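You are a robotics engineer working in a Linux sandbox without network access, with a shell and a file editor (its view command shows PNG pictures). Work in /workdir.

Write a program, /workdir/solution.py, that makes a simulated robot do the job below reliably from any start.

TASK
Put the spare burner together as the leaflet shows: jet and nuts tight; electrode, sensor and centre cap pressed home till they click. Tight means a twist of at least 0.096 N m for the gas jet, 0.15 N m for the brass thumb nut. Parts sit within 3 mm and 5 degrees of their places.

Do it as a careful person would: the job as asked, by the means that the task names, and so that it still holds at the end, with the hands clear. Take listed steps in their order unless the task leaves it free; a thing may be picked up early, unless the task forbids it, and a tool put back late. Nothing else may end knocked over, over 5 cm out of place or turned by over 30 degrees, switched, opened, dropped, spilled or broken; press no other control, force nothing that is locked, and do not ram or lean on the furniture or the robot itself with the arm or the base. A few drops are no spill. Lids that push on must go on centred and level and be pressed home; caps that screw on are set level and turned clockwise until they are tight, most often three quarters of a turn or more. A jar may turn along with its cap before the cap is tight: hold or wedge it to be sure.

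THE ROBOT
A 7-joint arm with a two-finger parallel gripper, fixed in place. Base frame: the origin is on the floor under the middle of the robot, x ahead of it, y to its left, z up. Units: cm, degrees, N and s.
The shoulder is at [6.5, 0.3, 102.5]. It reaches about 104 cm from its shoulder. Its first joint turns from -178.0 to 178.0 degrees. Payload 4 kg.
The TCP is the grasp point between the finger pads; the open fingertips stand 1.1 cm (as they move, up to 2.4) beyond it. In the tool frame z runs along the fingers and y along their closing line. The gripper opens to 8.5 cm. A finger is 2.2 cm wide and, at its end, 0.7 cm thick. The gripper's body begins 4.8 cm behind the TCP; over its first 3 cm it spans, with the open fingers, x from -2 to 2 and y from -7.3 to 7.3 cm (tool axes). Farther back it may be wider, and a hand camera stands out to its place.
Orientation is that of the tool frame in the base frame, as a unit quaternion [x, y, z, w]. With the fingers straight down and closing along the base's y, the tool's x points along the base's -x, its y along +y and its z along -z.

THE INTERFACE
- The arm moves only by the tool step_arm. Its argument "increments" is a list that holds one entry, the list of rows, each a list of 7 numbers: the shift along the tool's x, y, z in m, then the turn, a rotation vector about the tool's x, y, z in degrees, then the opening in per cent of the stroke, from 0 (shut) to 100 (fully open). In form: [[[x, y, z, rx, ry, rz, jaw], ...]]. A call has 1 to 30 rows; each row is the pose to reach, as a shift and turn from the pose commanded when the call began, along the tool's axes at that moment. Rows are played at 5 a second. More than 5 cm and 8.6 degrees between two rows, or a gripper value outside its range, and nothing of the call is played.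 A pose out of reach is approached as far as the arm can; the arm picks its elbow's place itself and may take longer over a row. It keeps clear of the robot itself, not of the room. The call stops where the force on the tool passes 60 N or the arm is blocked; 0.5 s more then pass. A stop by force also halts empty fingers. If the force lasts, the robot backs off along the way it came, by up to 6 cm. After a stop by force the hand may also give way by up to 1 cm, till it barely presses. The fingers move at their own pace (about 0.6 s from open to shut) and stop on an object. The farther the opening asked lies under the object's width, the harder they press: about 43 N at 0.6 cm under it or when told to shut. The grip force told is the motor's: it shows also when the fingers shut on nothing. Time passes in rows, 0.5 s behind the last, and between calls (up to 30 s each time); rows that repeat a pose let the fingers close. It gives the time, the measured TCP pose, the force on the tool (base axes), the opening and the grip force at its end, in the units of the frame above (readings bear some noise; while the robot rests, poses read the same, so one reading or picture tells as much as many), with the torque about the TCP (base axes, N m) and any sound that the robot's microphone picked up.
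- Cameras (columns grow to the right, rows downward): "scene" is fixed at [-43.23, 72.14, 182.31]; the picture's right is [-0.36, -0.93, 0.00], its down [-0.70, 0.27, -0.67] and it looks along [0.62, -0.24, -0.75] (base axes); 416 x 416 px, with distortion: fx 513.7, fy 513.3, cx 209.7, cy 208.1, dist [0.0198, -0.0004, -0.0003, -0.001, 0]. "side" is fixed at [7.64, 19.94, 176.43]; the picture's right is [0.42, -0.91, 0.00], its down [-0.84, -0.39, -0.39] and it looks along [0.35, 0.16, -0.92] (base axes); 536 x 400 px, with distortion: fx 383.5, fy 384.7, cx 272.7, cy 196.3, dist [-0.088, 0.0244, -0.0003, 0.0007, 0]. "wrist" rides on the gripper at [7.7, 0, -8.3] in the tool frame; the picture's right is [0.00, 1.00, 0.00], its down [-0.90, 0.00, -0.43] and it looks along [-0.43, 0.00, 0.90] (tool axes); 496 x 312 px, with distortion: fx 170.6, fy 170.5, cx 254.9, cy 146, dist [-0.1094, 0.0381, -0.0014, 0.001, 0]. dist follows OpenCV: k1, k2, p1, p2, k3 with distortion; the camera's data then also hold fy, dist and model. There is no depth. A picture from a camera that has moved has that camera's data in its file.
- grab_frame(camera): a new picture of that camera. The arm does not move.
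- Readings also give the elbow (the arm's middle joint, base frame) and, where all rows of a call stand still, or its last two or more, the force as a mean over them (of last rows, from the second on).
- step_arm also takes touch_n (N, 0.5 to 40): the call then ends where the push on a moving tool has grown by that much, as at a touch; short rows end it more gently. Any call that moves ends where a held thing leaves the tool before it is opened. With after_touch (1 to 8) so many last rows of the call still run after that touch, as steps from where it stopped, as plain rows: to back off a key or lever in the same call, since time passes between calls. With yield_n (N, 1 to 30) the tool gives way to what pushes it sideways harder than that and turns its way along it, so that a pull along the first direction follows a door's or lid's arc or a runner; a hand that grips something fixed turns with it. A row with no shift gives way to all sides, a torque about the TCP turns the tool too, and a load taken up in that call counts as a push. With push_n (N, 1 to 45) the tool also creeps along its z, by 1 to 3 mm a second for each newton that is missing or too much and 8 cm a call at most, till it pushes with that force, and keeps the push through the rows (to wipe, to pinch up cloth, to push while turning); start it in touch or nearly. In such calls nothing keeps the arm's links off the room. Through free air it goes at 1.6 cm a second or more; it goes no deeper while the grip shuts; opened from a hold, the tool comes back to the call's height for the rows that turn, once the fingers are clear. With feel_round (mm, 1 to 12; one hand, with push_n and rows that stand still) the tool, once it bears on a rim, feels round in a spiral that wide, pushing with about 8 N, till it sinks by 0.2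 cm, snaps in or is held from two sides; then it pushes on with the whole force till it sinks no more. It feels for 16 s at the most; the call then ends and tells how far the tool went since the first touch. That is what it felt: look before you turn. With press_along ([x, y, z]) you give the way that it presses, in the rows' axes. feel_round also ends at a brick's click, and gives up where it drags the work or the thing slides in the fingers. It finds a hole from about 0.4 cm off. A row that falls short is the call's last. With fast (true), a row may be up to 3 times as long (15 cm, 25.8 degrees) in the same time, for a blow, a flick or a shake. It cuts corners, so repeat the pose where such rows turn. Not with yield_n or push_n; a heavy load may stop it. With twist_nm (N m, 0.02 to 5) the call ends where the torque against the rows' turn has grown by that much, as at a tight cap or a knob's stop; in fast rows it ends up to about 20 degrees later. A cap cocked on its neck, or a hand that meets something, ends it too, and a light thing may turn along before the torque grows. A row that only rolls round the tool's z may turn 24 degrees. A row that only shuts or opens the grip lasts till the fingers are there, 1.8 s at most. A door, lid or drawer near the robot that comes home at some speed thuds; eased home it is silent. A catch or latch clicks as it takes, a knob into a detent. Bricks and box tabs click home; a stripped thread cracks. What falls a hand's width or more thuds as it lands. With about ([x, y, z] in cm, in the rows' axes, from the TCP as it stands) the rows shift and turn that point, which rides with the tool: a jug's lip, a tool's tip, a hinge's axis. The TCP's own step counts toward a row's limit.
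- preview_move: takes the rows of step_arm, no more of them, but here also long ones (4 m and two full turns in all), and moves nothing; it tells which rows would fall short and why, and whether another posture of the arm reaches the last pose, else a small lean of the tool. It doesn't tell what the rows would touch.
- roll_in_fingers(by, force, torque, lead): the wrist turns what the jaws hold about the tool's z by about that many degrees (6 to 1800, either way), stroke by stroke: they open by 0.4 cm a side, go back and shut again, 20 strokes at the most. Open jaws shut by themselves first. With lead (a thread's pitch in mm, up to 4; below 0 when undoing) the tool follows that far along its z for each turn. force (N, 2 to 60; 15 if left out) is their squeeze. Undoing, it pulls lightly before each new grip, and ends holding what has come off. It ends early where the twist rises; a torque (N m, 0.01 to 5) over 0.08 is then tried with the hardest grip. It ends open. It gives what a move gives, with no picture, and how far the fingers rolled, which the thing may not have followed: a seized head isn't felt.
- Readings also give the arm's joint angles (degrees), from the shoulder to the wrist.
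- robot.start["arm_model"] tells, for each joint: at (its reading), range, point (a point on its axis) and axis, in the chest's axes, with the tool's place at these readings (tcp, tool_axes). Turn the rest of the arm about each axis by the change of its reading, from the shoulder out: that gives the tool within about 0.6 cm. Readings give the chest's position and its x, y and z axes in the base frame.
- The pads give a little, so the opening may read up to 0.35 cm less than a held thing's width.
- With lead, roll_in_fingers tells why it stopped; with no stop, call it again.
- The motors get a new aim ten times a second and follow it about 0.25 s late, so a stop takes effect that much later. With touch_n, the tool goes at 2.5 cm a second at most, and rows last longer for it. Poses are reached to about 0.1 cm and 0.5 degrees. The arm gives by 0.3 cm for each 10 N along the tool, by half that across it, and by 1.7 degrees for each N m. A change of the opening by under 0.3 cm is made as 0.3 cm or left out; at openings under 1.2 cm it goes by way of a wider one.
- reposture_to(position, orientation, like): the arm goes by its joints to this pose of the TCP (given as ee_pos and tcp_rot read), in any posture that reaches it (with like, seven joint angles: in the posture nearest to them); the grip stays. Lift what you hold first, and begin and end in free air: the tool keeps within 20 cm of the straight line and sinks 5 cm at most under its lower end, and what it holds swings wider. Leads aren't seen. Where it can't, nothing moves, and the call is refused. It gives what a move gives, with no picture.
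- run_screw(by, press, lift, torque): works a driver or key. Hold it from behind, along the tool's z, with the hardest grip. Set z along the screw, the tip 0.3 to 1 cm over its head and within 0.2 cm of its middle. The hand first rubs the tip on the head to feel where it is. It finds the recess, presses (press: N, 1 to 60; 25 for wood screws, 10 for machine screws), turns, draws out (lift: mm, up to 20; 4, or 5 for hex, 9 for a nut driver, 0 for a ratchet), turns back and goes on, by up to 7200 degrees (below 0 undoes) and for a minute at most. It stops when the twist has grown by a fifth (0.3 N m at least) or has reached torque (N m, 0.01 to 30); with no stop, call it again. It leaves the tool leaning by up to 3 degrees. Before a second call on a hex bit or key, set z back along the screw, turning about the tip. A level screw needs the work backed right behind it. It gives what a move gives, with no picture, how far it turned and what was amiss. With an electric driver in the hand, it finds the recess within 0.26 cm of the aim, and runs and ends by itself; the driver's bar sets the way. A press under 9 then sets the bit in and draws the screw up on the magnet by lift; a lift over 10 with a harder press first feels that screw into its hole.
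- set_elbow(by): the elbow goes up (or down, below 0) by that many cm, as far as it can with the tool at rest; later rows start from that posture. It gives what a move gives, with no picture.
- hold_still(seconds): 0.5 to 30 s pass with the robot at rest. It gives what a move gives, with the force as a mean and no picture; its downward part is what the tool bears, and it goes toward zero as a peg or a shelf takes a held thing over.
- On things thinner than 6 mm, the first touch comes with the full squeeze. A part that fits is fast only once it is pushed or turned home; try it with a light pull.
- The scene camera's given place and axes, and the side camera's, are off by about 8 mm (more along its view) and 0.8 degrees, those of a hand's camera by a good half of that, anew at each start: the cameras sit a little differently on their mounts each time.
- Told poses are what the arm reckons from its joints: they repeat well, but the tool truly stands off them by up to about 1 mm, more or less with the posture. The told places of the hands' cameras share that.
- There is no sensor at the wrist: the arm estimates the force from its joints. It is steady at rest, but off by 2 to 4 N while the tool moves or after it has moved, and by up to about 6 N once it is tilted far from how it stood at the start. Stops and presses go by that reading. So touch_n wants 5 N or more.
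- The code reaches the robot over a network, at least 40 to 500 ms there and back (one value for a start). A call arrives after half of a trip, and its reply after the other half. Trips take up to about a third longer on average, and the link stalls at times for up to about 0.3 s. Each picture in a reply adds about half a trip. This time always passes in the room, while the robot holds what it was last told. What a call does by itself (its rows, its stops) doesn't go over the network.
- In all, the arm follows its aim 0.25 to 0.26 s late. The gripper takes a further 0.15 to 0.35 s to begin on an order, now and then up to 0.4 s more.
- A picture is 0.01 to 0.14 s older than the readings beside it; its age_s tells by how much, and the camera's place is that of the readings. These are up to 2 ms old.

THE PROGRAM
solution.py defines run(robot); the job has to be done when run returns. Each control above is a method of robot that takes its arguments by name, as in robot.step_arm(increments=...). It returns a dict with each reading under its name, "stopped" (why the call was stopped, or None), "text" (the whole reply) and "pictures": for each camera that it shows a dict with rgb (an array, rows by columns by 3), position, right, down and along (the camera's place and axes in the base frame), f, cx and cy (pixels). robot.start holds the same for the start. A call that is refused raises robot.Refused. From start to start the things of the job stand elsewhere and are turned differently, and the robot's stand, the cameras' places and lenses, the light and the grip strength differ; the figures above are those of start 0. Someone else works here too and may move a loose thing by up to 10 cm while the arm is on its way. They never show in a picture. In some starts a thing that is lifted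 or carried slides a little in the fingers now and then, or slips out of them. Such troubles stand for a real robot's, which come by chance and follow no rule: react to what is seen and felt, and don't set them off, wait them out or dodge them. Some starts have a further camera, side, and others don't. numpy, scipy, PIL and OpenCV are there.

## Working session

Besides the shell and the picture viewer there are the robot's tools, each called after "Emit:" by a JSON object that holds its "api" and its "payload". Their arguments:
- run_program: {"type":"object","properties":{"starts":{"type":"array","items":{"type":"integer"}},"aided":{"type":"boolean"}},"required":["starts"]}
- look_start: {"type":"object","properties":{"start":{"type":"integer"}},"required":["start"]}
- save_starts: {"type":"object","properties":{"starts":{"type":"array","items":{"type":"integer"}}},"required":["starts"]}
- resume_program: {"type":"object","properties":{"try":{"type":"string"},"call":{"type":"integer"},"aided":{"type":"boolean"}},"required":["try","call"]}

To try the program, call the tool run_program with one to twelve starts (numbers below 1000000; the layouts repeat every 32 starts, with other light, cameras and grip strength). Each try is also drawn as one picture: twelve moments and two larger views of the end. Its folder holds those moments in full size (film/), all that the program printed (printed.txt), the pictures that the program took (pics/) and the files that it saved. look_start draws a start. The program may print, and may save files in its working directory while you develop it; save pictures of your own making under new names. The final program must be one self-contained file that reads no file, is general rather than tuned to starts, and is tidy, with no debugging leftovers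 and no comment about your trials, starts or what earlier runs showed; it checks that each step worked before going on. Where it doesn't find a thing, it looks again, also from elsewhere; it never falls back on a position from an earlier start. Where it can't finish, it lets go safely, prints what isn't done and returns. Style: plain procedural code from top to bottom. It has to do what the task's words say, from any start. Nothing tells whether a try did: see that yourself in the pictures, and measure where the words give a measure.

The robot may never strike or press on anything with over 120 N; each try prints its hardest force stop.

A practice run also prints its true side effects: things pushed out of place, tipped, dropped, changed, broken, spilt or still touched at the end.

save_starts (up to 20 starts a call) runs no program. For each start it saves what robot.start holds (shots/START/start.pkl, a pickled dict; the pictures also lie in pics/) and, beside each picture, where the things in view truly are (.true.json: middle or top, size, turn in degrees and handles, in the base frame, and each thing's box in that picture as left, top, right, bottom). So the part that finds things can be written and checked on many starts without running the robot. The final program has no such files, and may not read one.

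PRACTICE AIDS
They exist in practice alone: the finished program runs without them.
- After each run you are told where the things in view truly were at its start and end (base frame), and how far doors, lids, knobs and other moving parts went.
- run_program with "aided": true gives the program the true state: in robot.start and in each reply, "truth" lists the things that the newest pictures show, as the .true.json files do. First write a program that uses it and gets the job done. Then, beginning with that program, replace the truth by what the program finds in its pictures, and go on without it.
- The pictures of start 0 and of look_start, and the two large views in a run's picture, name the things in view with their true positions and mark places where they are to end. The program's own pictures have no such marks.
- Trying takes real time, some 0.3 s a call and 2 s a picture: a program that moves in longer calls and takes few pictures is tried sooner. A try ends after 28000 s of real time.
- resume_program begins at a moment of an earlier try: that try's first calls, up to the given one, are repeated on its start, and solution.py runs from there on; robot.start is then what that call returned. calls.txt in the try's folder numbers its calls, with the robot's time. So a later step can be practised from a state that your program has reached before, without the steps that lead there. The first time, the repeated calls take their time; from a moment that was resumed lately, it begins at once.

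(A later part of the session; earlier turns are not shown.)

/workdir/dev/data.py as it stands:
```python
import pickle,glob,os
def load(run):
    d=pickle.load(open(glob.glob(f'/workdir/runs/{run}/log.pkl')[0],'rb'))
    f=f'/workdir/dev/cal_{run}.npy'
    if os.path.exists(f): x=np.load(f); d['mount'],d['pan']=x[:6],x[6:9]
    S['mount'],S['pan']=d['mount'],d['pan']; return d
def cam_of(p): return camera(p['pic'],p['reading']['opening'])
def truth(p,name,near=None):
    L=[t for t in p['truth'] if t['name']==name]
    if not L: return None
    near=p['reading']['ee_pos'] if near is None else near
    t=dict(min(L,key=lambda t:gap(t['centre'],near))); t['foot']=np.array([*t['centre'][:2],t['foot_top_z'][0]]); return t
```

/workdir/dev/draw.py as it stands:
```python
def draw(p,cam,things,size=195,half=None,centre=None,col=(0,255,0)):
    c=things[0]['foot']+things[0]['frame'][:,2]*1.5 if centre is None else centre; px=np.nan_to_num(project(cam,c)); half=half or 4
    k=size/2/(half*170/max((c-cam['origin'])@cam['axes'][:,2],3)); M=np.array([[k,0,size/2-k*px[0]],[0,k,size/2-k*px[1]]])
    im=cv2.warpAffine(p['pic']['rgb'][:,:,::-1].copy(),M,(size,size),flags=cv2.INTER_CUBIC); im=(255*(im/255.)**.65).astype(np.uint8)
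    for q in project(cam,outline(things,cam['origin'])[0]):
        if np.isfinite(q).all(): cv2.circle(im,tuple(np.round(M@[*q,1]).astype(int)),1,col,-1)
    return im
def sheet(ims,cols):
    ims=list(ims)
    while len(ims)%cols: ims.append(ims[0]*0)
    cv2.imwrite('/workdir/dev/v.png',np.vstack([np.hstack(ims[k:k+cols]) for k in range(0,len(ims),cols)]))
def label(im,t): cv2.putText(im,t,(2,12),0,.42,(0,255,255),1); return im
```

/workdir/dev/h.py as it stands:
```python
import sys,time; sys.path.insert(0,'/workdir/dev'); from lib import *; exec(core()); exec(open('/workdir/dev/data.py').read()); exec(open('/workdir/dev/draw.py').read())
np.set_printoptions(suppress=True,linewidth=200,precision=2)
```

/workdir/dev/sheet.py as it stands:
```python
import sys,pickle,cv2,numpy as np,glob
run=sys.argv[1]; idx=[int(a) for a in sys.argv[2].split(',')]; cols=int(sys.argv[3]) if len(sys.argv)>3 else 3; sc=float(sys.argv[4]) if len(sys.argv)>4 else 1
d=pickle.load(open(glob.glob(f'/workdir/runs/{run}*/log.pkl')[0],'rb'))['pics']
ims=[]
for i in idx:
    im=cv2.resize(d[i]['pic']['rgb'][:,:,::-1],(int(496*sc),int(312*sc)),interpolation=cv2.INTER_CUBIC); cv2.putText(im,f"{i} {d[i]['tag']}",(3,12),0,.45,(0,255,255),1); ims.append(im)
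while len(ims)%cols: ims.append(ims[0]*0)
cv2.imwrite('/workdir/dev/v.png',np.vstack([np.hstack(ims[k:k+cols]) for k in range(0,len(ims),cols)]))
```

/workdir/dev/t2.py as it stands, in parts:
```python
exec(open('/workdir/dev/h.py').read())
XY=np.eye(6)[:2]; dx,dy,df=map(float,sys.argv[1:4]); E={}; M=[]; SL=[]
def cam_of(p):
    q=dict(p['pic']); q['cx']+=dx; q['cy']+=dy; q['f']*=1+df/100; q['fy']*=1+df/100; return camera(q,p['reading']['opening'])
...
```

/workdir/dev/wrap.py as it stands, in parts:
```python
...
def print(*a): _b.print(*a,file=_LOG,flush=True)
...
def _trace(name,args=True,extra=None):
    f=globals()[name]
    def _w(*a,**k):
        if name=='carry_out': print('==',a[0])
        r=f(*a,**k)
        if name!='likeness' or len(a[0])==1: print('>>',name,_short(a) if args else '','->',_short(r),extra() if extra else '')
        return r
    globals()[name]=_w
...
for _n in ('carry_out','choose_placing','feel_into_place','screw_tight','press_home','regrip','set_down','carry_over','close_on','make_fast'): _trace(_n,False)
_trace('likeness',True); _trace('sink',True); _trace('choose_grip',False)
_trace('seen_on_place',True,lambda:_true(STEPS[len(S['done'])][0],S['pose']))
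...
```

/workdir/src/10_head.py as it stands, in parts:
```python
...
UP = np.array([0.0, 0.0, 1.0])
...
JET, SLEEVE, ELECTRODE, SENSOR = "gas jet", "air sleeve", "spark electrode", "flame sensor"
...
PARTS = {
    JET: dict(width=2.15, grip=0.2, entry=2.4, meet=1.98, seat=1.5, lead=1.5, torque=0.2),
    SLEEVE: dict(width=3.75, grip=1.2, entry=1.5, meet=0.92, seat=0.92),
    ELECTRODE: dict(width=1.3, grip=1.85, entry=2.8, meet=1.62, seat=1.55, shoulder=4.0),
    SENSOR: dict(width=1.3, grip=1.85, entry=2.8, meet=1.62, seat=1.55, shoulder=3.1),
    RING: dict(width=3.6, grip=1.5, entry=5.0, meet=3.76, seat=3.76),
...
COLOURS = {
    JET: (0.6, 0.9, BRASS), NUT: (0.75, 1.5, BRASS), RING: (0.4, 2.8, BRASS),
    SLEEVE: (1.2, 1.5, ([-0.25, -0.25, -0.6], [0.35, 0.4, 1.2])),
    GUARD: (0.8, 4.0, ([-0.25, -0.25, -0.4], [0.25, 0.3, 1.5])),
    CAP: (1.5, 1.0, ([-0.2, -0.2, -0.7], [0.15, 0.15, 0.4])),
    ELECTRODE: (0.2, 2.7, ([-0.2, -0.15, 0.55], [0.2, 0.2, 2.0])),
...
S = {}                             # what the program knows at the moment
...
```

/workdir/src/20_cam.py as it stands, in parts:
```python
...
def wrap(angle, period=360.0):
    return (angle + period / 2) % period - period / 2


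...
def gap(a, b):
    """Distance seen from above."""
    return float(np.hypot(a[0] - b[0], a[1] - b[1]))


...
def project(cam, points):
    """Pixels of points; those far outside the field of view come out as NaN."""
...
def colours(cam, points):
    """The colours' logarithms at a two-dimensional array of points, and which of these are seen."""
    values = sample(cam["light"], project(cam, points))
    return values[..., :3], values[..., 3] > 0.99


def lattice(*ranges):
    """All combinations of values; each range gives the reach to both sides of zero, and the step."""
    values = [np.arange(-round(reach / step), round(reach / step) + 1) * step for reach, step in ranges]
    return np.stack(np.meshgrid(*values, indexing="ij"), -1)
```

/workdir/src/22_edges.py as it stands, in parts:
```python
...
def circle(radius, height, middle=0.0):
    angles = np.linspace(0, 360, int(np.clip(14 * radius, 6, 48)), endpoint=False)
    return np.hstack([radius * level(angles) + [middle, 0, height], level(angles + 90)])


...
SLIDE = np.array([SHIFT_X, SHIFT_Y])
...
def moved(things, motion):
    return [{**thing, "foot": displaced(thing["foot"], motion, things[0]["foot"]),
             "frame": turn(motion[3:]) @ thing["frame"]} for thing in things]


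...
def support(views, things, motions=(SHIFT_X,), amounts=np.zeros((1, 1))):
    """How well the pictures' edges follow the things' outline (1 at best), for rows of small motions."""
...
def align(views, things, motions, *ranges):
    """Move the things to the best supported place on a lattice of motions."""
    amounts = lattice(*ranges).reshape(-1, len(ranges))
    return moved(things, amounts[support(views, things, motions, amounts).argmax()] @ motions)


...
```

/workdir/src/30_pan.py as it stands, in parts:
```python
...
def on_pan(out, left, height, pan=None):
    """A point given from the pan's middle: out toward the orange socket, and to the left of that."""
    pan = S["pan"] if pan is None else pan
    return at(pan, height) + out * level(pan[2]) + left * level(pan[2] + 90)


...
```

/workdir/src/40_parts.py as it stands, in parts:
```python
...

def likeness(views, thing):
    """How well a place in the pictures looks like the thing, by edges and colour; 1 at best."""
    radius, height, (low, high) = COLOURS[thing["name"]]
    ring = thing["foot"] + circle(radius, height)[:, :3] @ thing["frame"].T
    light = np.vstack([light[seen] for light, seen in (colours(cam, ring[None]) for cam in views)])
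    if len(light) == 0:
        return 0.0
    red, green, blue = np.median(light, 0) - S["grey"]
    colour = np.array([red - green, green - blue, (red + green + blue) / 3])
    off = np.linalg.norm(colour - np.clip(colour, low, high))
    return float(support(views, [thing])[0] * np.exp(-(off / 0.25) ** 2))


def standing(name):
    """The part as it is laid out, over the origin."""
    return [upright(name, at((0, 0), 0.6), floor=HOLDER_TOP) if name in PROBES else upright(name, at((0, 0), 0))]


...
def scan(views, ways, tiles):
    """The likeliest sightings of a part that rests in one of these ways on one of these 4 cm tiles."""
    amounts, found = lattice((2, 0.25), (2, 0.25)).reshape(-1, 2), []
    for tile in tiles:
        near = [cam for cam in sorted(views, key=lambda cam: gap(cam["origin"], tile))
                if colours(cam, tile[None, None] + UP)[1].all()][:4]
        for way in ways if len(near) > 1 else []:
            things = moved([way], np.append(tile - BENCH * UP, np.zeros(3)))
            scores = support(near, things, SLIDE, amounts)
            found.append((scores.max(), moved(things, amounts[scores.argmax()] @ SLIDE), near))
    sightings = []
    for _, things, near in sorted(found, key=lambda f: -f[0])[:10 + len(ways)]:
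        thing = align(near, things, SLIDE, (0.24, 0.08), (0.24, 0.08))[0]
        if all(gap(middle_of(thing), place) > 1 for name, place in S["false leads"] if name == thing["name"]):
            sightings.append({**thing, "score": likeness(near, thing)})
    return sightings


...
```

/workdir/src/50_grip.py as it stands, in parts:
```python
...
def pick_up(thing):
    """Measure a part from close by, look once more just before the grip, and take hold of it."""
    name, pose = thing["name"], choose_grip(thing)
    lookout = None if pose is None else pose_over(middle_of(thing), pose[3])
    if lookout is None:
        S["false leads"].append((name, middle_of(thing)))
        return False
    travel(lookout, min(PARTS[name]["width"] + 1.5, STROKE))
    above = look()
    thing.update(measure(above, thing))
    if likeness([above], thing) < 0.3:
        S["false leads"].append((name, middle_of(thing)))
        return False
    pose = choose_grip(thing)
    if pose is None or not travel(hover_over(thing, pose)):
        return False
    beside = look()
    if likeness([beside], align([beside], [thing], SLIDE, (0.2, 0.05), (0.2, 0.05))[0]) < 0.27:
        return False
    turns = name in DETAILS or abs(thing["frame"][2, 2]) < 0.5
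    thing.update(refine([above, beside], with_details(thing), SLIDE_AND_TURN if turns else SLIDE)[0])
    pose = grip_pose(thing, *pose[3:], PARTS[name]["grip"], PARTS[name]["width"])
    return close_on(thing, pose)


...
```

View /workdir/runs/017_start3/film.png

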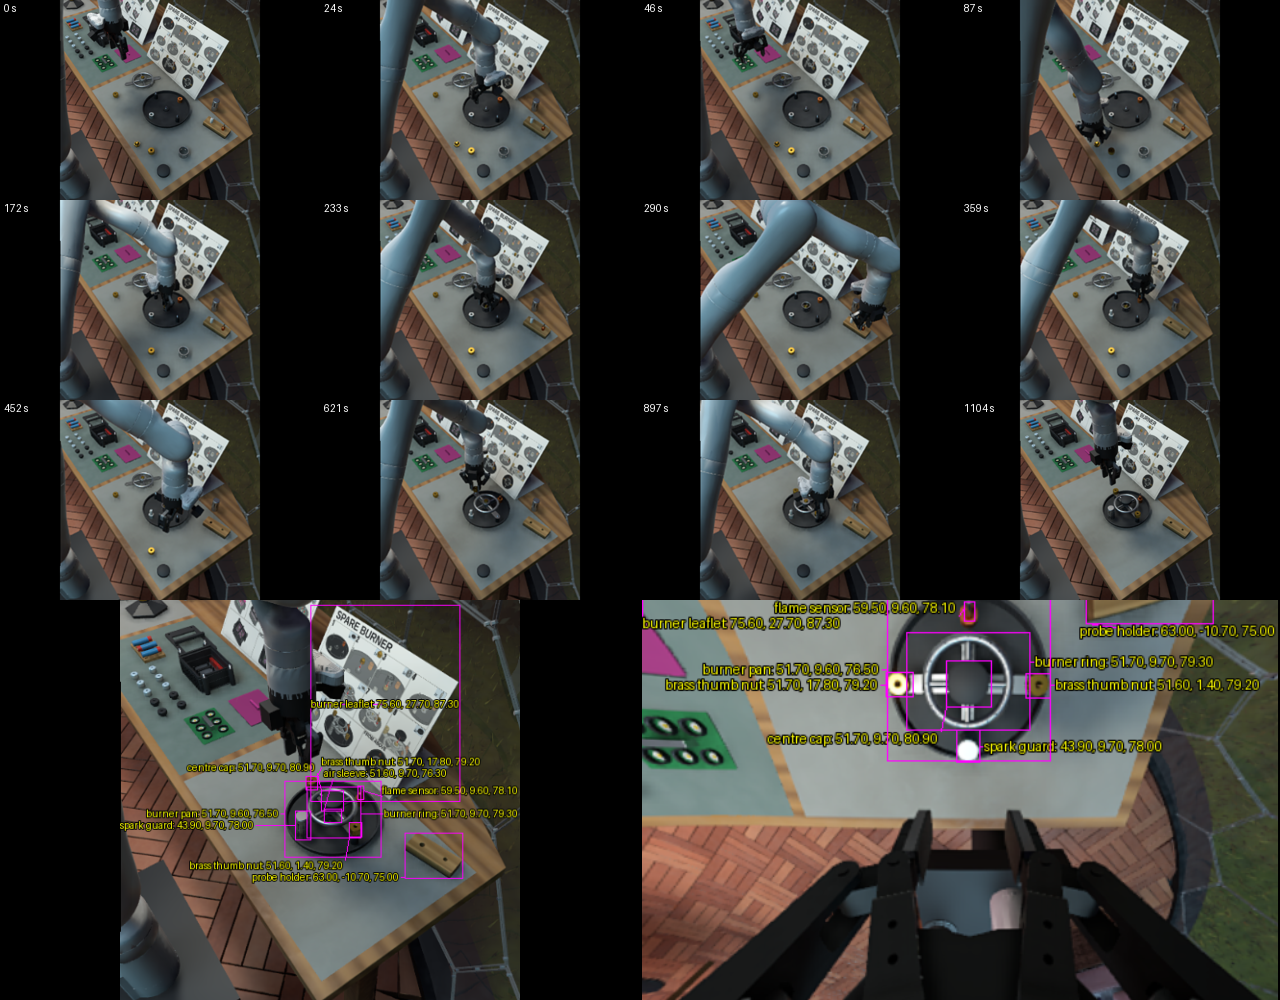

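```bash
cd /workdir && grep -v '^  #' runs/017_start3/log.txt | grep -v 'choose_grip\|close_on\|carry_over\|carry_out\|make_fast' | cut -c1-200 | tail -n +12; tail -2 runs/017_start2/log.txt
```

```text
     spark guard@[69.51 -2.62 74.  ] ax[0. 0. 1.] yaw0.0 s0.50 TRUE [69.7, -2.6, 77.1] yaw -22.0 tilt 0
     flame sensor@[ 63.58 -13.44  74.6 ] ax[0. 0. 1.] yaw0.0 s0.46 TRUE [63.7, -13.4, 77.1] yaw -77.0 tilt 0
>> likeness [[cam], gas jet@[31.7   1.72 74.  ] ax[0. 0. 1.] yaw12.3 s0.51] -> 0.58 
>> likeness [[cam], gas jet@[31.7   1.72 74.  ] ax[0. 0. 1.] yaw12.3 s0.51] -> 0.50 
>> pick_up [gas jet@[31.69  1.74 74.  ] ax[0. 0. 1.] yaw13.2 s0.51] -> True TRUE [31.7, 1.8, 74.9] yaw 72.0 tilt 0
>> choose_placing  -> [[51.64  9.68 78.67 44.88  0.  ], 0.11] 
>> note_slide  -> None gas jet@[51.66  9.66 81.45] ax[0. 0. 1.] yaw15.3 s0.51 mid [51.66  9.67 82.35] TRUE [51.7, 9.7, 82.4] yaw 74.0 tilt 0
>> pan_has_moved  -> False [51.63  9.66 -0.12]
>> sink [[-0.02 -0.    2.69], [51.63  9.66 75.9 ], 5] -> [51.62  9.61 75.95] 
>> sink [[-0.02 -0.    2.69], [51.62  9.61 75.98], 6] -> [51.62  9.61 75.95] 
>> feel_into_place  -> True 
>> screw_tight  -> True 
>> seen_on_place [[gas jet, 0, 0]] -> gas jet@[51.63  9.66 75.45] ax[0. 0. 1.] yaw89.9 TRUE [51.7, 9.7, 76.4] yaw 75.0 tilt 0
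== ('air sleeve', 0, 0)
>> likeness [[cam], air sleeve@[ 44.17 -12.13  74.  ] ax[0. 0. 1.] yaw0.0 s0.59] -> 0.56 
>> likeness [[cam], air sleeve@[ 44.22 -12.13  74.  ] ax[0. 0. 1.] yaw0.0 s0.59] -> 0.64 
>> pick_up [air sleeve@[ 44.2  -12.15  74.  ] ax[0. 0. 1.] yaw0.0 s0.59] -> True TRUE [44.2, -12.2, 75.4] yaw -156.0 tilt 0
>> choose_placing  -> [[51.63  9.66 78.47 14.88  0.  ], 0.07] 
>> note_slide  -> None air sleeve@[51.61  9.68 81.42] ax[-0.    0.01  1.  ] yaw15.3 s0.59 mid [51.61  9.69 82.82] TRUE [51.7, 9.7, 82.8] yaw -141.0 tilt 0
>> pan_has_moved  -> False [51.63  9.66 -0.12]
>> sink [[-0.01 -0.    3.55], [51.63  9.66 75.  ], 5] -> [51.59  9.65 74.99] 
>> sink [[-0.01 -0.    3.55], [51.59  9.65 74.92], 6] -> [51.61  9.66 74.91] 
>> feel_into_place  -> True 
>> seen_on_place [[air sleeve, 0, 0]] -> air sleeve@[51.63  9.66 75.02] ax[0. 0. 1.] yaw89.9 TRUE [51.7, 9.7, 76.3] yaw -141.0 tilt 0
== ('spark electrode', -7.8, 0)
>> likeness [[cam], spark electrode@[62.34 -8.   74.6 ] ax[0. 0. 1.] yaw0.0 s0.61] -> 0.39 
>> likeness [[cam], spark electrode@[62.34 -8.05 74.6 ] ax[0. 0. 1.] yaw0.0 s0.61] -> 0.06 
>> pick_up [spark electrode@[62.34 -8.   74.6 ] ax[0. 0. 1.] yaw0.0 s0.61] -> False TRUE [62.4, -8.0, 77.0] yaw -77.0 tilt 0
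>> pan_has_moved  -> False [51.63  9.66 -0.12]
>> survey  -> None 
     centre cap@[ 33.82 -13.47  74.  ] ax[0. 0. 1.] yaw0.0 s0.78 TRUE [34.0, -13.5, 74.7] yaw 31.0 tilt 0
     brass thumb nut@[34.42 -4.55 74.  ] ax[0. 0. 1.] yaw0.0 s0.70 TRUE [34.5, -4.6, 75.1] yaw 175.0 tilt 0
     brass thumb nut@[37.   30.37 74.  ] ax[0. 0. 1.] yaw0.0 s0.69 TRUE [37.1, 30.4, 75.1] yaw 155.0 tilt 0
     spark electrode@[62.26 -7.94 74.6 ] ax[0. 0. 1.] yaw0.0 s0.64 TRUE [62.4, -8.0, 77.0] yaw -77.0 tilt 0
     burner ring@[53.18 32.08 74.  ] ax[0. 0. 1.] yaw0.0 s0.61 TRUE [53.3, 32.1, 75.5] yaw -19.0 tilt 0
     spark guard@[69.44 -2.55 74.  ] ax[0. 0. 1.] yaw0.0 s0.50 TRUE [69.7, -2.6, 77.1] yaw -22.0 tilt 0
     flame sensor@[ 63.5  -13.44  74.6 ] ax[0. 0. 1.] yaw0.0 s0.48 TRUE [63.7, -13.4, 77.1] yaw -77.0 tilt 0
>> likeness [[cam], spark electrode@[62.32 -7.97 74.6 ] ax[0. 0. 1.] yaw0.0 s0.64] -> 0.36 
>> likeness [[cam], spark electrode@[62.27 -7.92 74.6 ] ax[0. 0. 1.] yaw0.0 s0.64] -> 0.49 
>> pick_up [spark electrode@[62.31 -7.95 74.6 ] ax[0. 0. 1.] yaw0.0 s0.64] -> True TRUE [62.3, -7.9, 77.1] yaw -75.0 tilt 1
>> choose_placing  -> [[43.87  9.72 79.93 44.88  0.  ], 0.26] 
>> note_slide  -> None spark electrode@[43.83  9.61 81.42] ax[0. 0. 1.] yaw-30.4 s0.64 mid [43.84  9.62 83.87] TRUE [43.8, 9.6, 83.9] yaw -105.0 tilt 1
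>> pan_has_moved  -> False [51.63  9.66 -0.12]
>> sink [[-0.06  0.    4.31], [43.83  9.68 76.3 ], 5] -> [43.84  9.71 76.17] 
>> sink [[-0.06  0.    4.31], [43.84  9.71 75.62], 6] -> [43.88  9.69 75.62] 
>> feel_into_place  -> True 
>> sink [[-0.06  0.    4.31], [43.87  9.69 75.25], 24] -> [43.86  9.65 75.52] 
>> press_home  -> True 
== ('flame sensor', 7.8, 0)
>> likeness [[cam], flame sensor@[ 63.59 -13.42  74.6 ] ax[0. 0. 1.] yaw0.0 s0.48] -> 0.43 
>> likeness [[cam], flame sensor@[ 63.54 -13.42  74.6 ] ax[0. 0. 1.] yaw0.0 s0.48] -> 0.45 
>> pick_up [flame sensor@[ 63.57 -13.42  74.6 ] ax[0. 0. 1.] yaw0.0 s0.48] -> True TRUE [63.6, -13.4, 77.1] yaw -76.0 tilt 0
>> choose_placing  -> [[59.45  9.66 79.96 29.88  0.  ], 0.25] 
>> note_slide  -> None flame sensor@[59.49  9.64 81.35] ax[-0.  0.  1.] yaw14.8 s0.48 mid [59.49  9.65 83.9 ] TRUE [59.5, 9.7, 83.9] yaw -61.0 tilt 0
>> pan_has_moved  -> False [51.63  9.66 -0.12]
>> sink [[-0.03  0.    4.34], [59.43  9.65 76.3 ], 5] -> [59.46  9.66 76.22] 
>> sink [[-0.03  0.    4.34], [59.46  9.66 75.62], 6] -> [59.47  9.65 75.63] 
>> feel_into_place  -> True 
>> sink [[-0.03  0.    4.34], [59.47  9.65 75.25], 24] -> [59.56  9.7  75.25] 
>> sink [[0. 0. 0.], [59.41  9.65 80.2 ], 32] -> [59.45  9.66 81.15] 
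>> press_home  -> True 
== ('burner ring', 0, 0)
>> likeness [[cam], burner ring@[53.17 32.02 74.  ] ax[0. 0. 1.] yaw160.8 s0.61] -> 0.30 
>> pick_up [burner ring@[53.17 32.02 74.  ] ax[0. 0. 1.] yaw160.8 s0.61] -> False TRUE [53.3, 32.1, 75.5] yaw -19.0 tilt 0
>> pan_has_moved  -> False [51.63  9.66 -0.12]
>> survey  -> None 
     centre cap@[ 33.91 -13.47  74.  ] ax[0. 0. 1.] yaw0.0 s0.81 TRUE [34.0, -13.5, 74.7] yaw 31.0 tilt 0
     brass thumb nut@[37.   30.37 74.  ] ax[0. 0. 1.] yaw0.0 s0.71 TRUE [37.1, 30.4, 75.1] yaw 155.0 tilt 0
     brass thumb nut@[34.42 -4.55 74.  ] ax[0. 0. 1.] yaw0.0 s0.70 TRUE [34.5, -4.6, 75.1] yaw 175.0 tilt 0
     spark guard@[69.44 -2.62 74.  ] ax[0. 0. 1.] yaw0.0 s0.53 TRUE [69.7, -2.6, 77.1] yaw -22.0 tilt 0
>> pan_has_moved  -> False [51.63  9.66 -0.12]
>> survey  -> None 
     centre cap@[ 33.91 -13.47  74.  ] ax[0. 0. 1.] yaw0.0 s0.82 TRUE [34.0, -13.5, 74.7] yaw 31.0 tilt 0
     brass thumb nut@[34.44 -4.54 74.  ] ax[0. 0. 1.] yaw0.0 s0.73 TRUE [34.5, -4.6, 75.1] yaw 175.0 tilt 0
     brass thumb nut@[37.   30.37 74.  ] ax[0. 0. 1.] yaw0.0 s0.72 TRUE [37.1, 30.4, 75.1] yaw 155.0 tilt 0
     spark guard@[69.44 -2.55 74.  ] ax[0. 0. 1.] yaw0.0 s0.52 TRUE [69.7, -2.6, 77.1] yaw -22.0 tilt 0
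>> pan_has_moved  -> False [51.63  9.66 -0.12]
>> survey  -> None 
     centre cap@[ 33.83 -13.47  74.  ] ax[0. 0. 1.] yaw0.0 s0.82 TRUE [34.0, -13.5, 74.7] yaw 31.0 tilt 0
     brass thumb nut@[34.42 -4.55 74.  ] ax[0. 0. 1.] yaw0.0 s0.73 TRUE [34.5, -4.6, 75.1] yaw 175.0 tilt 0
     brass thumb nut@[36.92 30.37 74.  ] ax[0. 0. 1.] yaw0.0 s0.70 TRUE [37.1, 30.4, 75.1] yaw 155.0 tilt 0
     burner ring@[53.18 32.08 74.  ] ax[0. 0. 1.] yaw0.0 s0.60 TRUE [53.3, 32.1, 75.5] yaw -19.0 tilt 0
     spark guard@[69.44 -2.55 74.  ] ax[0. 0. 1.] yaw0.0 s0.53 TRUE [69.7, -2.6, 77.1] yaw -22.0 tilt 0
>> likeness [[cam], burner ring@[53.18 32.02 74.  ] ax[0. 0. 1.] yaw160.8 s0.60] -> 0.45 
>> likeness [[cam], burner ring@[53.13 32.02 74.  ] ax[0. 0. 1.] yaw160.8 s0.60] -> 0.58 
>> pick_up [burner ring@[53.17 32.02 74.  ] ax[0. 0. 1.] yaw160.7 s0.60] -> True TRUE [53.2, 32.1, 75.5] yaw -19.0 tilt 0
>> choose_placing  -> [[51.64  9.66 81.65 -0.24  0.  ], 0.19] 
>> note_slide  -> None burner ring@[51.63  9.67 81.8 ] ax[0.   0.01 1.  ] yaw89.7 s0.60 mid [51.63  9.68 83.3 ] TRUE [51.7, 9.7, 83.2] yaw -90.0 tilt 0
>> pan_has_moved  -> False [51.63  9.66 -0.12]
>> sink [[-0.01  0.    3.89], [51.63  9.66 78.5 ], 5] -> [51.61  9.64 78.39] 
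>> sink [[-0.01  0.    3.89], [51.61  9.64 77.76], 6] -> [51.62  9.71 77.74] 
>> feel_into_place  -> True 
>> seen_on_place [[burner ring, 0, 0]] -> burner ring@[51.63  9.66 77.91] ax[0. 0. 1.] yaw89.9 TRUE [51.7, 9.7, 79.3] yaw -90.0 tilt 0
== ('brass thumb nut', 0, 8.2)
>> likeness [[cam], brass thumb nut@[34.44 -4.62 74.  ] ax[0. 0. 1.] yaw0.0 s0.73] -> 0.62 
>> likeness [[cam], brass thumb nut@[34.44 -4.62 74.  ] ax[0. 0. 1.] yaw0.0 s0.73] -> 0.68 
>> pick_up [brass thumb nut@[34.42 -4.61 74.  ] ax[0. 0. 1.] yaw0.0 s0.73] -> True TRUE [34.5, -4.6, 75.1] yaw 175.0 tilt 0
>> choose_placing  -> [[51.66 17.88 82.27 44.88  0.  ], 0.05] 
>> note_slide  -> None brass thumb nut@[51.65 17.9  82.07] ax[0.01 0.   1.  ] yaw14.8 s0.73 mid [51.66 17.9  83.13] TRUE [51.7, 18.0, 83.1] yaw -157.0 tilt 0
>> pan_has_moved  -> False [51.63  9.66 -0.12]
>> sink [[-0.03 -0.    3.53], [51.64 17.86 78.5 ], 5] -> [51.59 17.82 78.75] 
>> feel_into_place  -> True 
>> screw_tight  -> True 
>> seen_on_place [[brass thumb nut, 0, 8.20]] -> brass thumb nut@[51.64 17.86 78.15] ax[0. 0. 1.] yaw89.9 TRUE [51.7, 17.9, 79.2] yaw 173.0 tilt 0
== ('brass thumb nut', 0, -8.2)
>> likeness [[cam], brass thumb nut@[36.91 30.42 74.  ] ax[0. 0. 1.] yaw0.0 s0.70] -> 0.63 
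>> likeness [[cam], brass thumb nut@[37.01 30.27 74.  ] ax[0. 0. 1.] yaw0.0 s0.70] -> 0.62 
>> pick_up [brass thumb nut@[36.93 30.36 74.  ] ax[0. 0. 1.] yaw0.0 s0.70] -> True TRUE [36.9, 30.3, 75.1] yaw 156.0 tilt 0
>> choose_placing  -> [[ 51.62   1.42  82.28 -75.12   0.  ], 0.18] 
>> note_slide  -> None brass thumb nut@[51.52  1.48 82.02] ax[-0.  0.  1.] yaw-0.4 s0.70 mid [51.51  1.48 83.08] TRUE [51.5, 1.4, 83.1] yaw 156.0 tilt 0
>> pan_has_moved  -> False [51.63  9.66 -0.12]
>> sink [[-0.04 -0.    3.54], [51.61  1.46 78.5 ], 5] -> [51.6   1.48 78.73] 
>> feel_into_place  -> True 
>> screw_tight  -> True 
>> seen_on_place [[brass thumb nut, 0, -8.20]] -> brass thumb nut@[51.61  1.46 78.05] ax[0. 0. 1.] yaw89.9 TRUE [51.6, 1.5, 79.2] yaw 125.0 tilt 0
== ('centre cap', 0, 0)
>> likeness [[cam], centre cap@[ 33.86 -13.45  74.  ] ax[0. 0. 1.] yaw0.0 s0.82] -> 0.69 
>> likeness [[cam], centre cap@[ 33.81 -13.45  74.  ] ax[0. 0. 1.] yaw0.0 s0.82] -> 0.73 
>> pick_up [centre cap@[ 33.85 -13.45  74.  ] ax[0. 0. 1.] yaw0.0 s0.82] -> True TRUE [33.9, -13.5, 74.7] yaw 31.0 tilt 0
>> choose_placing  -> [[ 51.64   9.65  82.88 -30.12   0.  ], 0.14] 
>> note_slide  -> None centre cap@[51.63  9.67 82.1 ] ax[0.01 0.   1.  ] yaw14.7 s0.82 mid [51.63  9.67 82.8 ] TRUE [51.7, 9.6, 82.8] yaw 46.0 tilt 0
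>> pan_has_moved  -> False [51.63  9.66 -0.12]
>> sink [[-0.02  0.    2.5 ], [51.63  9.66 80.35], 5] -> [51.62  9.71 80.32] 
>> sink [[-0.02  0.    2.5 ], [51.62  9.71 80.38], 6] -> [51.62  9.71 80.32] 
>> feel_into_place  -> True 
>> sink [[-0.02  0.    2.5 ], [51.62  9.71 79.9 ], 24] -> [51.59  9.77 80.16] 
>> press_home  -> True 
== ('spark guard', -7.8, 0)
>> likeness [[cam], spark guard@[69.49 -2.51 74.  ] ax[0. 0. 1.] yaw0.0 s0.53] -> 0.48 
>> likeness [[cam], spark guard@[69.59 -2.56 74.  ] ax[0. 0. 1.] yaw0.0 s0.53] -> 0.67 
>> pick_up [spark guard@[69.54 -2.5  74.  ] ax[0. 0. 1.] yaw0.0 s0.53] -> True TRUE [69.7, -2.6, 77.1] yaw -23.0 tilt 0
>> choose_placing  -> [[43.86  9.68 81.82 -0.12  0.  ], 0.15] 
>> note_slide  -> None spark guard@[43.87  9.68 82.41] ax[-0.  0.  1.] yaw44.8 s0.53 mid [43.87  9.69 85.51] TRUE [44.1, 9.7, 85.5] yaw 22.0 tilt 0
>> pan_has_moved  -> False [51.63  9.66 -0.12]
>> sink [[-0.04  0.    6.92], [43.83  9.68 76.3 ], 5] -> [43.86  9.68 76.26] 
>> sink [[-0.04  0.    6.92], [43.86  9.68 74.9 ], 6] -> [43.88  9.67 74.93] 
>> feel_into_place  -> True 
>> seen_on_place [[spark guard, -7.80, 0]] -> spark guard@[43.83  9.68 74.85] ax[0. 0. 1.] yaw89.9 TRUE [43.9, 9.7, 78.0] yaw 21.0 tilt 0
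The burner is put together.
real 1642.1040992736816 cpu 48.363150553
  #554  t=917.5 p=[30.43, 29.21, 99.0] h=44.9 F=[1.4, -1.7, -3.3] o=8.48 g=0.0 q3,7=17,-0 
real 1206.2321770191193 cpu 218.702118929
```

```bash
cd /workdir && cat > dev/t.py <<'EOF'
exec(open('/workdir/dev/h.py').read())
d=load('017_start2'); P=d['pics']; S['grey']=d['grey']; S['false leads']=[]
def col(views,thing):
    radius, height, (low, high) = COLOURS[thing["name"]]
    ring = thing["foot"] + circle(radius, height)[:, :3] @ thing["frame"].T
    out=[]
    for cam in views:
        light,seen=colours(cam, ring[None]); 
        if seen.any():
            red, green, blue = np.median(light[seen], 0) - S["grey"]; out.append(np.array([red - green, green - blue, (red + green + blue) / 3]))
    return out
idx=[i for i,p in enumerate(P) if p['tag'].startswith('survey')][:8]; views=[cam_of(P[i]) for i in idx]
th=standing(SENSOR)[0]; th['foot'][:2]=[59.2,32.85]
near=[cam for cam in sorted(views, key=lambda cam: gap(cam["origin"], th['foot'])) if colours(cam, th['foot'][None, None] + UP)[1].all()][:4]
t=align(near,[th],SLIDE,(.5,.05),(.5,.05)); print(t[0]['foot'],support(near,t),col(near,t[0]),likeness(near,t[0]))
ims=[draw(P[idx[[id(v) for v in views].index(id(c))]],c,t,half=5) for c in near]
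places = lattice((36, 4), (40, 4)).reshape(-1, 2)
bench = [on_pan(out, left, 0) for out, left in places if np.hypot(out, left) > 9 and -33 < out < (29 if left < -2 else 17)]
for s in scan(views,standing(SENSOR),bench): print(s['foot'],round(s['score'],2),support(near,[s]))
i=[i for i,p in enumerate(P) if p['tag'].startswith('pick_up')][5]; c=cam_of(P[i]); e=standing(ELECTRODE)[0]; e['foot'][:2]=[57.96,38.24]; print(col([c],e),support([c],[e])); ims.append(draw(P[i],c,[e]))
sheet(ims,5)
EOF
python3 dev/t.py
```

```text
[59.2 32.8 74.6] [0.38] [array([0.53, 0.5 , 0.03], dtype=float32), array([ 0.67,  0.75, -0.28], dtype=float32)] 0.38348775634884374
[57.92 38.29 74.6 ] 0.0 [0.23]
[23.68 76.92 74.6 ] 0.0 [0.]
[40.09 61.31 74.6 ] 0.01 [0.]
[34.6  65.96 74.6 ] 0.01 [0.]
[56.37 23.56 74.6 ] 0.01 [0.23]
[57.18 37.87 74.6 ] 0.02 [0.18]
[53.42 47.19 74.6 ] 0.02 [0.21]
[52.75 47.93 74.6 ] 0.0 [0.09]
[24.79 52.98 74.6 ] 0.18 [0.]
[34.52 65.88 74.6 ] 0.02 [0.]
[55.08 49.69 74.6 ] 0.0 [0.09]
[array([0.2 , 0.07, 0.14], dtype=float32)] [0.28]
```

View /workdir/dev/v.png

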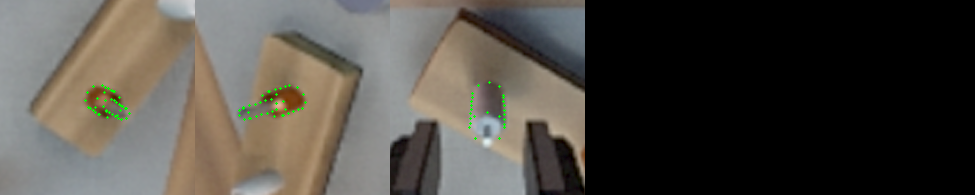

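```bash
cd /workdir && python3 - <<'EOF'
p='src/40_parts.py'; s=open(p).read()
s=s.replace('''def likeness(views, thing):
    """How well a place in the pictures looks like the thing, by edges and colour; 1 at best."""''','''def tint(views, thing):
    """How well the colour at the thing's place suits it; 1 at best."""''')
s=s.replace('''    return float(support(views, [thing])[0] * np.exp(-(off / 0.25) ** 2))''','''    return float(np.exp(-(off / 0.25) ** 2))''')
s=s.replace('''            found.append((scores.max(), moved(things, amounts[scores.argmax()] @ SLIDE), near))''','''            if scores.max() > 0.15:
                things = moved(things, amounts[scores.argmax()] @ SLIDE)
                found.append((scores.max() * (0.2 + tint(near, things[0])), things, near))''')
s=s.replace('''"score": likeness(near, thing)})''','''"score": support(near, [thing])[0] * tint(near, thing)})''')
open(p,'w').write(s)
p='src/50_grip.py'; s=open(p).read()
s=s.replace('''    if likeness([above], thing) < 0.3:''','''    if support([above], [thing])[0] < 0.28:''')
s=s.replace('''    if likeness([beside], align([beside], [thing], SLIDE, (0.2, 0.05), (0.2, 0.05))[0]) < 0.27:''','''    if support([beside], [thing], SLIDE, lattice((0.2, 0.05), (0.2, 0.05)).reshape(-1, 2)).max() < 0.24:''')
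open(p,'w').write(s)
p='dev/wrap.py'; s=open(p).read()
s=s.replace("        if name!='likeness' or len(a[0])==1: print(","        if name=='support':\n            if _sys._getframe(1).f_code.co_name in ('pick_up','seen_on_place','pan_has_moved'): print('>> support',a[1][0]['name'],len(a[0]),f'{r.max():.2f}')\n        else: print(").replace("_trace('likeness',True)","_trace('support',True)")
open(p,'w').write(s)
EOF
cat > dev/t.py <<'EOF'
exec(open('/workdir/dev/h.py').read())
for run in ['017_start2','017_start3']:
    d=load(run); P=d['pics']; S['grey']=d['grey']; S['false leads']=[]
    idx=[i for i,p in enumerate(P) if p['tag'].startswith('survey')][:8]; views=[cam_of(P[i]) for i in idx]
    places = lattice((36, 4), (40, 4)).reshape(-1, 2); t=time.time()
    bench = [on_pan(out, left, 0) for out, left in places if np.hypot(out, left) > 9 and -33 < out < (29 if left < -2 else 17)]
    for n in PARTS: print(n,[(s['foot'][:2].round(1).tolist(),round(float(s['score']),2)) for s in sorted(scan(views,standing(n),bench),key=lambda s:-s['score'])[:4]])
    print(time.time()-t)
EOF
python3 dev/t.py; grep -n 'roll_in\|set_elbow' runs/017_start3/log.txt | cut -c1-420
```

```text
gas jet [([33.1, 19.3], 0.5), ([33.1, 19.3], 0.49), ([44.7, 18.1], 0.42), ([44.7, 18.0], 0.41)]
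air sleeve [([51.1, 17.1], 0.59), ([51.5, 17.0], 0.44), ([46.6, 11.2], 0.36), ([46.7, 11.2], 0.35)]
spark electrode [([57.8, 38.3], 0.65), ([34.8, 66.2], 0.32), ([23.5, 76.1], 0.31), ([34.8, 66.1], 0.29)]
flame sensor [([24.5, 53.1], 0.2), ([24.8, 53.0], 0.18), ([-2.6, 41.9], 0.11), ([29.1, 12.7], 0.09)]
burner ring [([24.6, 53.1], 0.63), ([24.6, 53.1], 0.62), ([37.6, 13.6], 0.16), ([51.3, 17.2], 0.02)]
brass thumb nut [([37.2, 13.1], 0.71), ([44.6, 18.2], 0.66), ([44.7, 18.1], 0.65), ([33.3, 19.5], 0.4)]
centre cap [([46.7, 10.6], 0.8), ([46.8, 10.7], 0.75), ([21.5, 52.9], 0.39), ([51.6, 17.0], 0.32)]
spark guard [([57.8, 23.4], 0.59), ([57.8, 23.4], 0.59), ([21.3, 52.9], 0.34), ([51.0, 17.0], 0.31)]
6.4855735301971436
gas jet [([31.6, 1.8], 0.51), ([34.3, -4.5], 0.36), ([34.3, -4.5], 0.36), ([36.8, 30.4], 0.36)]
air sleeve [([44.2, -12.1], 0.59), ([44.2, -12.1], 0.58), ([34.4, -12.9], 0.37), ([69.2, 15.1], 0.31)]
spark electrode [([62.3, -7.9], 0.61), ([67.8, 32.6], 0.37), ([66.9, 47.5], 0.31), ([71.6, 6.5], 0.24)]
flame sensor [([63.6, -13.4], 0.46), ([25.9, 47.8], 0.2), ([52.8, 32.2], 0.14), ([25.4, 43.1], 0.13)]
burner ring [([53.2, 31.9], 0.57), ([53.2, 32.1], 0.56), ([53.4, 32.0], 0.51), ([53.4, 31.9], 0.47)]
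brass thumb nut [([34.4, -4.5], 0.71), ([34.4, -4.6], 0.71), ([37.0, 30.4], 0.71), ([53.6, 31.9], 0.42)]
centre cap [([34.0, -13.4], 0.8), ([33.8, -13.4], 0.77), ([50.4, 31.0], 0.34), ([44.4, -12.6], 0.33)]
spark guard [([69.5, -2.6], 0.5), ([69.4, -2.6], 0.5), ([43.9, -12.3], 0.33), ([43.9, -12.3], 0.32)]
6.513643741607666
10:  #10 set_elbow t=17.2 p=[51.49, 9.9, 82.93] h=-0.2 F=[0.2, 0.9, -0.2] o=8.51 g=0.0 q3,7=12,-3 ['out of reach, approached as far as the arm can: row 1']
14:  #14 set_elbow t=23.6 p=[51.49, 9.97, 83.04] h=-89.8 F=[0.6, 1.4, -0.6] o=8.51 g=0.0 q3,7=14,-91 ['out of reach, approached as far as the arm can: row 1']
19:  #19 set_elbow t=28.2 p=[51.56, 9.98, 91.02] h=269.6 F=[-0.3, 1.7, -0.7] o=8.51 g=0.0 q3,7=17,-94 ['out of reach, approached as far as the arm can: row 1']
26:  #24 set_elbow t=35.8 p=[41.57, -6.33, 92.01] h=-89.9 F=[0.2, 1.6, -0.8] o=8.51 g=0.0 q3,7=21,-72 ['out of reach, approached as far as the arm can: row 1']
30:  #28 set_elbow t=39.9 p=[41.65, 7.71, 91.93] h=269.6 F=[0.9, -0.4, 0.3] o=8.51 g=0.1 q3,7=16,-96 ['out of reach, approached as far as the arm can: row 1']
41:  #39 set_elbow t=55.5 p=[51.65, 31.66, 92.02] h=89.8 F=[0.7, 1.3, 0.4] o=8.51 g=0.0 q3,7=-18,46 ['out of reach, approached as far as the arm can: row 1']
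45:  #43 set_elbow t=59.6 p=[51.64, 17.64, 92.02] h=89.9 F=[0.1, 2.4, -0.4] o=8.51 g=0.0 q3,7=-19,60 ['out of reach, approached as far as the arm can: row 1']
49:  #47 set_elbow t=63.8 p=[51.6, 3.66, 91.99] h=89.8 F=[0.7, 2.0, 0.1] o=8.51 g=0.1 q3,7=-17,77 ['out of reach, approached as far as the arm can: row 1']
53:  #51 set_elbow t=67.8 p=[51.59, -10.33, 92.04] h=89.8 F=[1.0, 1.6, -0.2] o=8.51 g=0.0 q3,7=-16,94 ['out of reach, approached as far as the arm can: row 1']
69:  #55 set_elbow t=82.3 p=[31.64, -5.93, 84.97] h=89.8 F=[1.1, 1.6, 0.6] o=3.64 g=0.1 q3,7=-17,93 ['out of reach, approached as far as the arm can: row 1']
105:  #79 roll_in_fingers t=172.4 p=[51.69, 9.69, 78.31] h=164.8 F=[0.2, 1.3, -0.2] o=3.19 g=0.0 q3,7=52,-165 ['fingers rolled: 960.0', 'strokes: 6']
106:  #80 roll_in_fingers t=197.6 p=[51.7, 9.71, 78.26] h=-76.9 F=[1.6, 1.7, 0.0] o=3.19 g=0.1 q3,7=22,-69 ['fingers rolled: 119.0', 'strokes: 3', 'stopped: the twist at the wrist rose to the torque asked for']
118:  #86 set_elbow t=204.9 p=[40.26, -5.33, 85.01] h=-60.1 F=[0.5, 1.6, 1.8] o=5.21 g=0.1 q3,7=22,-37 ['out of reach, approached as far as the arm can: row 1']
173:  #120 set_elbow t=248.7 p=[45.62, -2.27, 92.03] h=269.8 F=[1.0, 0.5, -0.3] o=8.51 g=0.0 q3,7=28,-74 ['out of reach, approached as far as the arm can: row 1']
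177:  #124 set_elbow t=252.8 p=[45.67, 11.67, 91.92] h=269.8 F=[0.5, 0.9, 0.5] o=8.51 g=0.1 q3,7=25,-95 ['out of reach, approached as far as the arm can: row 1']
181:  #128 set_elbow t=256.9 p=[45.61, 25.7, 92.01] h=269.9 F=[1.0, 1.2, -0.2] o=8.51 g=0.0 q3,7=22,-112 ['out of reach, approached as far as the arm can: row 1']
185:  #132 set_elbow t=261.5 p=[45.72, 39.61, 92.02] h=269.9 F=[0.6, 1.2, -0.3] o=8.51 g=0.0 q3,7=4,-133 ['out of reach, approached as far as the arm can: row 1']
190:  #137 set_elbow t=271.3 p=[53.66, 35.69, 92.02] h=89.8 F=[1.0, 1.1, 0.5] o=8.51 g=0.0 q3,7=-7,50 ['out of reach, approached as far as the arm can: row 1']
354:  #251 set_elbow t=409.2 p=[37.55, -10.26, 92.02] h=269.8 F=[0.9, 1.9, 0.1] o=8.48 g=0.1 q3,7=22,-65 ['out of reach, approached as far as the arm can: row 1']
358:  #255 set_elbow t=413.4 p=[37.64, 3.64, 92.04] h=269.7 F=[-0.1, 2.0, -0.3] o=8.48 g=0.0 q3,7=15,-92 ['out of reach, approached as far as the arm can: row 1']
369:  #266 set_elbow t=428.9 p=[49.7, 27.64, 91.99] h=89.8 F=[0.4, 1.3, 0.3] o=8.48 g=0.0 q3,7=-22,46 ['out of reach, approached as far as the arm can: row 1']
373:  #270 set_elbow t=433.7 p=[49.64, 13.69, 92.01] h=89.8 F=[-0.1, 1.5, 0.3] o=8.48 g=0.0 q3,7=-5,70 ['out of reach, approached as far as the arm can: row 1']
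390:  #281 set_elbow t=454.5 p=[41.57, -6.32, 92.07] h=270.0 F=[0.8, 0.7, 0.5] o=8.48 g=0.0 q3,7=28,-69 ['out of reach, approached as far as the arm can: row 1']
394:  #285 set_elbow t=458.8 p=[41.63, 7.69, 92.05] h=269.8 F=[0.8, 1.3, -0.2] o=8.48 g=0.2 q3,7=24,-92 ['out of reach, approached as far as the arm can: row 1']
398:  #289 set_elbow t=462.9 p=[41.67, 21.69, 91.97] h=269.8 F=[1.1, 1.6, -0.1] o=8.48 g=0.0 q3,7=20,-112 ['out of reach, approached as far as the arm can: row 1']
402:  #293 set_elbow t=467.1 p=[41.68, 35.68, 92.03] h=269.8 F=[1.1, 1.7, -0.1] o=8.48 g=0.2 q3,7=18,-126 ['out of reach, approached as far as the arm can: row 1']
407:  #298 set_elbow t=476.1 p=[51.7, 31.63, 92.01] h=89.8 F=[0.0, 1.2, -0.3] o=8.48 g=0.0 q3,7=-19,46 ['out of reach, approached as far as the arm can: row 1']
411:  #302 set_elbow t=480.8 p=[51.67, 17.74, 92.01] h=90.0 F=[0.6, 1.7, 0.5] o=8.48 g=0.1 q3,7=-1,68 ['out of reach, approached as far as the arm can: row 1']
427:  #318 set_elbow t=499.1 p=[46.66, 9.66, 85.03] h=0.0 F=[0.7, 2.9, -0.3] o=8.48 g=0.0 q3,7=9,-7 ['out of reach, approached as far as the arm can: row 1']
441:  #326 set_elbow t=514.6 p=[45.64, -2.32, 91.95] h=269.9 F=[-0.1, 1.4, 0.0] o=8.48 g=0.1 q3,7=12,-82 ['out of reach, approached as far as the arm can: row 1']
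455:  #340 set_elbow t=533.0 p=[53.67, 35.67, 92.04] h=90.0 F=[1.4, 1.4, -0.2] o=8.48 g=0.0 q3,7=-20,44 ['out of reach, approached as far as the arm can: row 1']
459:  #344 set_elbow t=537.5 p=[53.63, 21.61, 91.98] h=89.6 F=[-0.3, 1.5, -0.1] o=8.48 g=0.1 q3,7=-6,62 ['out of reach, approached as far as the arm can: row 1']
475:  #360 set_elbow t=555.2 p=[46.69, 9.67, 85.05] h=-0.0 F=[1.9, 1.5, 0.5] o=8.48 g=0.1 q3,7=21,2 ['out of reach, approached as far as the arm can: row 1']
479:  #364 set_elbow t=558.8 p=[38.61, 9.66, 84.96] h=-0.5 F=[2.5, 1.8, 0.8] o=8.48 g=0.1 q3,7=22,-3 ['out of reach, approached as far as the arm can: row 1']
507:  #378 set_elbow t=583.1 p=[51.71, 9.64, 85.63] h=0.1 F=[0.4, 2.3, -3.2] o=3.61 g=30.0 q3,7=19,1 ['out of reach, approached as far as the arm can: row 1']
571:  #420 roll_in_fingers t=691.1 p=[51.69, 17.91, 82.09] h=175.3 F=[0.3, 1.4, -0.1] o=3.56 g=0.1 q3,7=52,-170 ['fingers rolled: 950.0', 'strokes: 6']
572:  #421 roll_in_fingers t=762.5 p=[51.72, 17.86, 81.81] h=175.0 F=[0.7, 1.6, 0.1] o=3.56 g=0.1 q3,7=49,-170 ['fingers rolled: 900.0', 'strokes: 6']
573:  #422 roll_in_fingers t=802.0 p=[51.71, 17.85, 81.78] h=241.3 F=[0.8, 1.6, 0.1] o=3.56 g=0.2 q3,7=32,-115 ['fingers rolled: 336.0', 'strokes: 4', 'stopped: the twist at the wrist rose to the torque asked for']
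585:  #428 set_elbow t=810.1 p=[36.92, 38.08, 84.96] h=-89.8 F=[1.5, 1.1, 0.2] o=3.95 g=0.1 q3,7=18,-129 ['out of reach, approached as far as the arm can: row 1']
602:  #439 set_elbow t=824.0 p=[51.62, 1.39, 85.71] h=-75.2 F=[0.7, 0.8, -0.3] o=2.49 g=29.8 q3,7=16,-66 ['out of reach, approached as far as the arm can: row 1']
619:  #451 roll_in_fingers t=896.7 p=[51.66, 1.43, 81.93] h=154.9 F=[1.3, 2.6, -0.2] o=3.75 g=0.0 q3,7=53,-166 ['fingers rolled: 850.0', 'strokes: 6']
620:  #452 roll_in_fingers t=967.5 p=[51.62, 1.43, 81.72] h=154.5 F=[1.9, 1.7, 0.7] o=3.56 g=0.1 q3,7=54,-165 ['fingers rolled: 900.0', 'strokes: 6']
621:  #453 roll_in_fingers t=1018.5 p=[51.59, 1.48, 81.68] h=-76.4 F=[0.6, 1.9, 1.3] o=3.56 g=0.0 q3,7=21,-60 ['fingers rolled: 464.0', 'strokes: 5', 'stopped: the twist at the wrist rose to the torque asked for']
633:  #459 set_elbow t=1025.8 p=[31.8, -6.01, 84.9] h=-75.3 F=[1.0, 2.3, 0.4] o=6.36 g=0.1 q3,7=25,-47 ['out of reach, approached as far as the arm can: row 1']
639:  #463 set_elbow t=1030.0 p=[33.87, -13.46, 85.02] h=-44.9 F=[1.1, 1.9, 1.1] o=6.36 g=0.1 q3,7=18,-8 ['out of reach, approached as far as the arm can: row 1']
683:  #491 set_elbow t=1061.8 p=[64.01, 2.99, 85.03] h=-44.8 F=[1.2, 1.7, -0.2] o=4.45 g=0.1 q3,7=15,-39 ['out of reach, approached as far as the arm can: row 1']
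689:  #495 set_elbow t=1065.6 p=[69.49, -2.57, 85.01] h=-44.8 F=[0.6, 2.2, 0.4] o=4.45 g=0.1 q3,7=15,-35 ['out of reach, approached as far as the arm can: row 1']
```

```bash
cd /workdir && cat > dev/t.py <<'EOF'
exec(open('/workdir/dev/h.py').read())
d=load('017_start2'); P=d['pics']; S['grey']=d['grey']; S['false leads']=[]
idx=[i for i,p in enumerate(P) if p['tag'].startswith('survey')][:8]; views=[cam_of(P[i]) for i in idx]
places = lattice((36, 4), (40, 4)).reshape(-1, 2)
bench = [on_pan(out, left, 0) for out, left in places if np.hypot(out, left) > 9 and -33 < out < (29 if left < -2 else 17)]
for tile in sorted(bench,key=lambda t:gap(t,(59.2,32.8)))[:3]:
    near = [cam for cam in sorted(views, key=lambda cam: gap(cam["origin"], tile)) if colours(cam, tile[None, None] + UP)[1].all()][:4]
    print(tile,len(near))
for i,c in zip(idx,views): print(i,c['origin'],project(c,np.array([59.2,32.8,76])),colours(c,np.array([[[59.2,32.8,76]]]))[1])
print(','.join(map(str,idx)))
EOF
python3 dev/t.py; python3 dev/sheet.py 017_start2 6,7,8,9,10,11,12,13 3 0.9
```

```text
[56.6 32.8 74. ] 4
[59.43 29.97 74.  ] 3
[59.42 35.63 74.  ] 3
6 [ 48.77  14.8  100.63] [122.98 105.82] [[ True]]
7 [ 38.84  24.66 100.68] [ 76.56 -20.51] [[False]]
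8 [ 28.95  34.51 100.69] [nan nan] [[False]]
9 [ 19.04  44.42 100.64] [nan nan] [[False]]
10 [ 19.09  59.43 100.53] [290.77 264.63] [[False]]
11 [ 28.97  49.44 100.59] [298.32 231.5 ] [[False]]
12 [ 38.83  39.58 100.59] [307.64 180.57] [[False]]
13 [ 48.74  29.76 100.6 ] [320.47 103.37] [[ True]]
6,7,8,9,10,11,12,13
```

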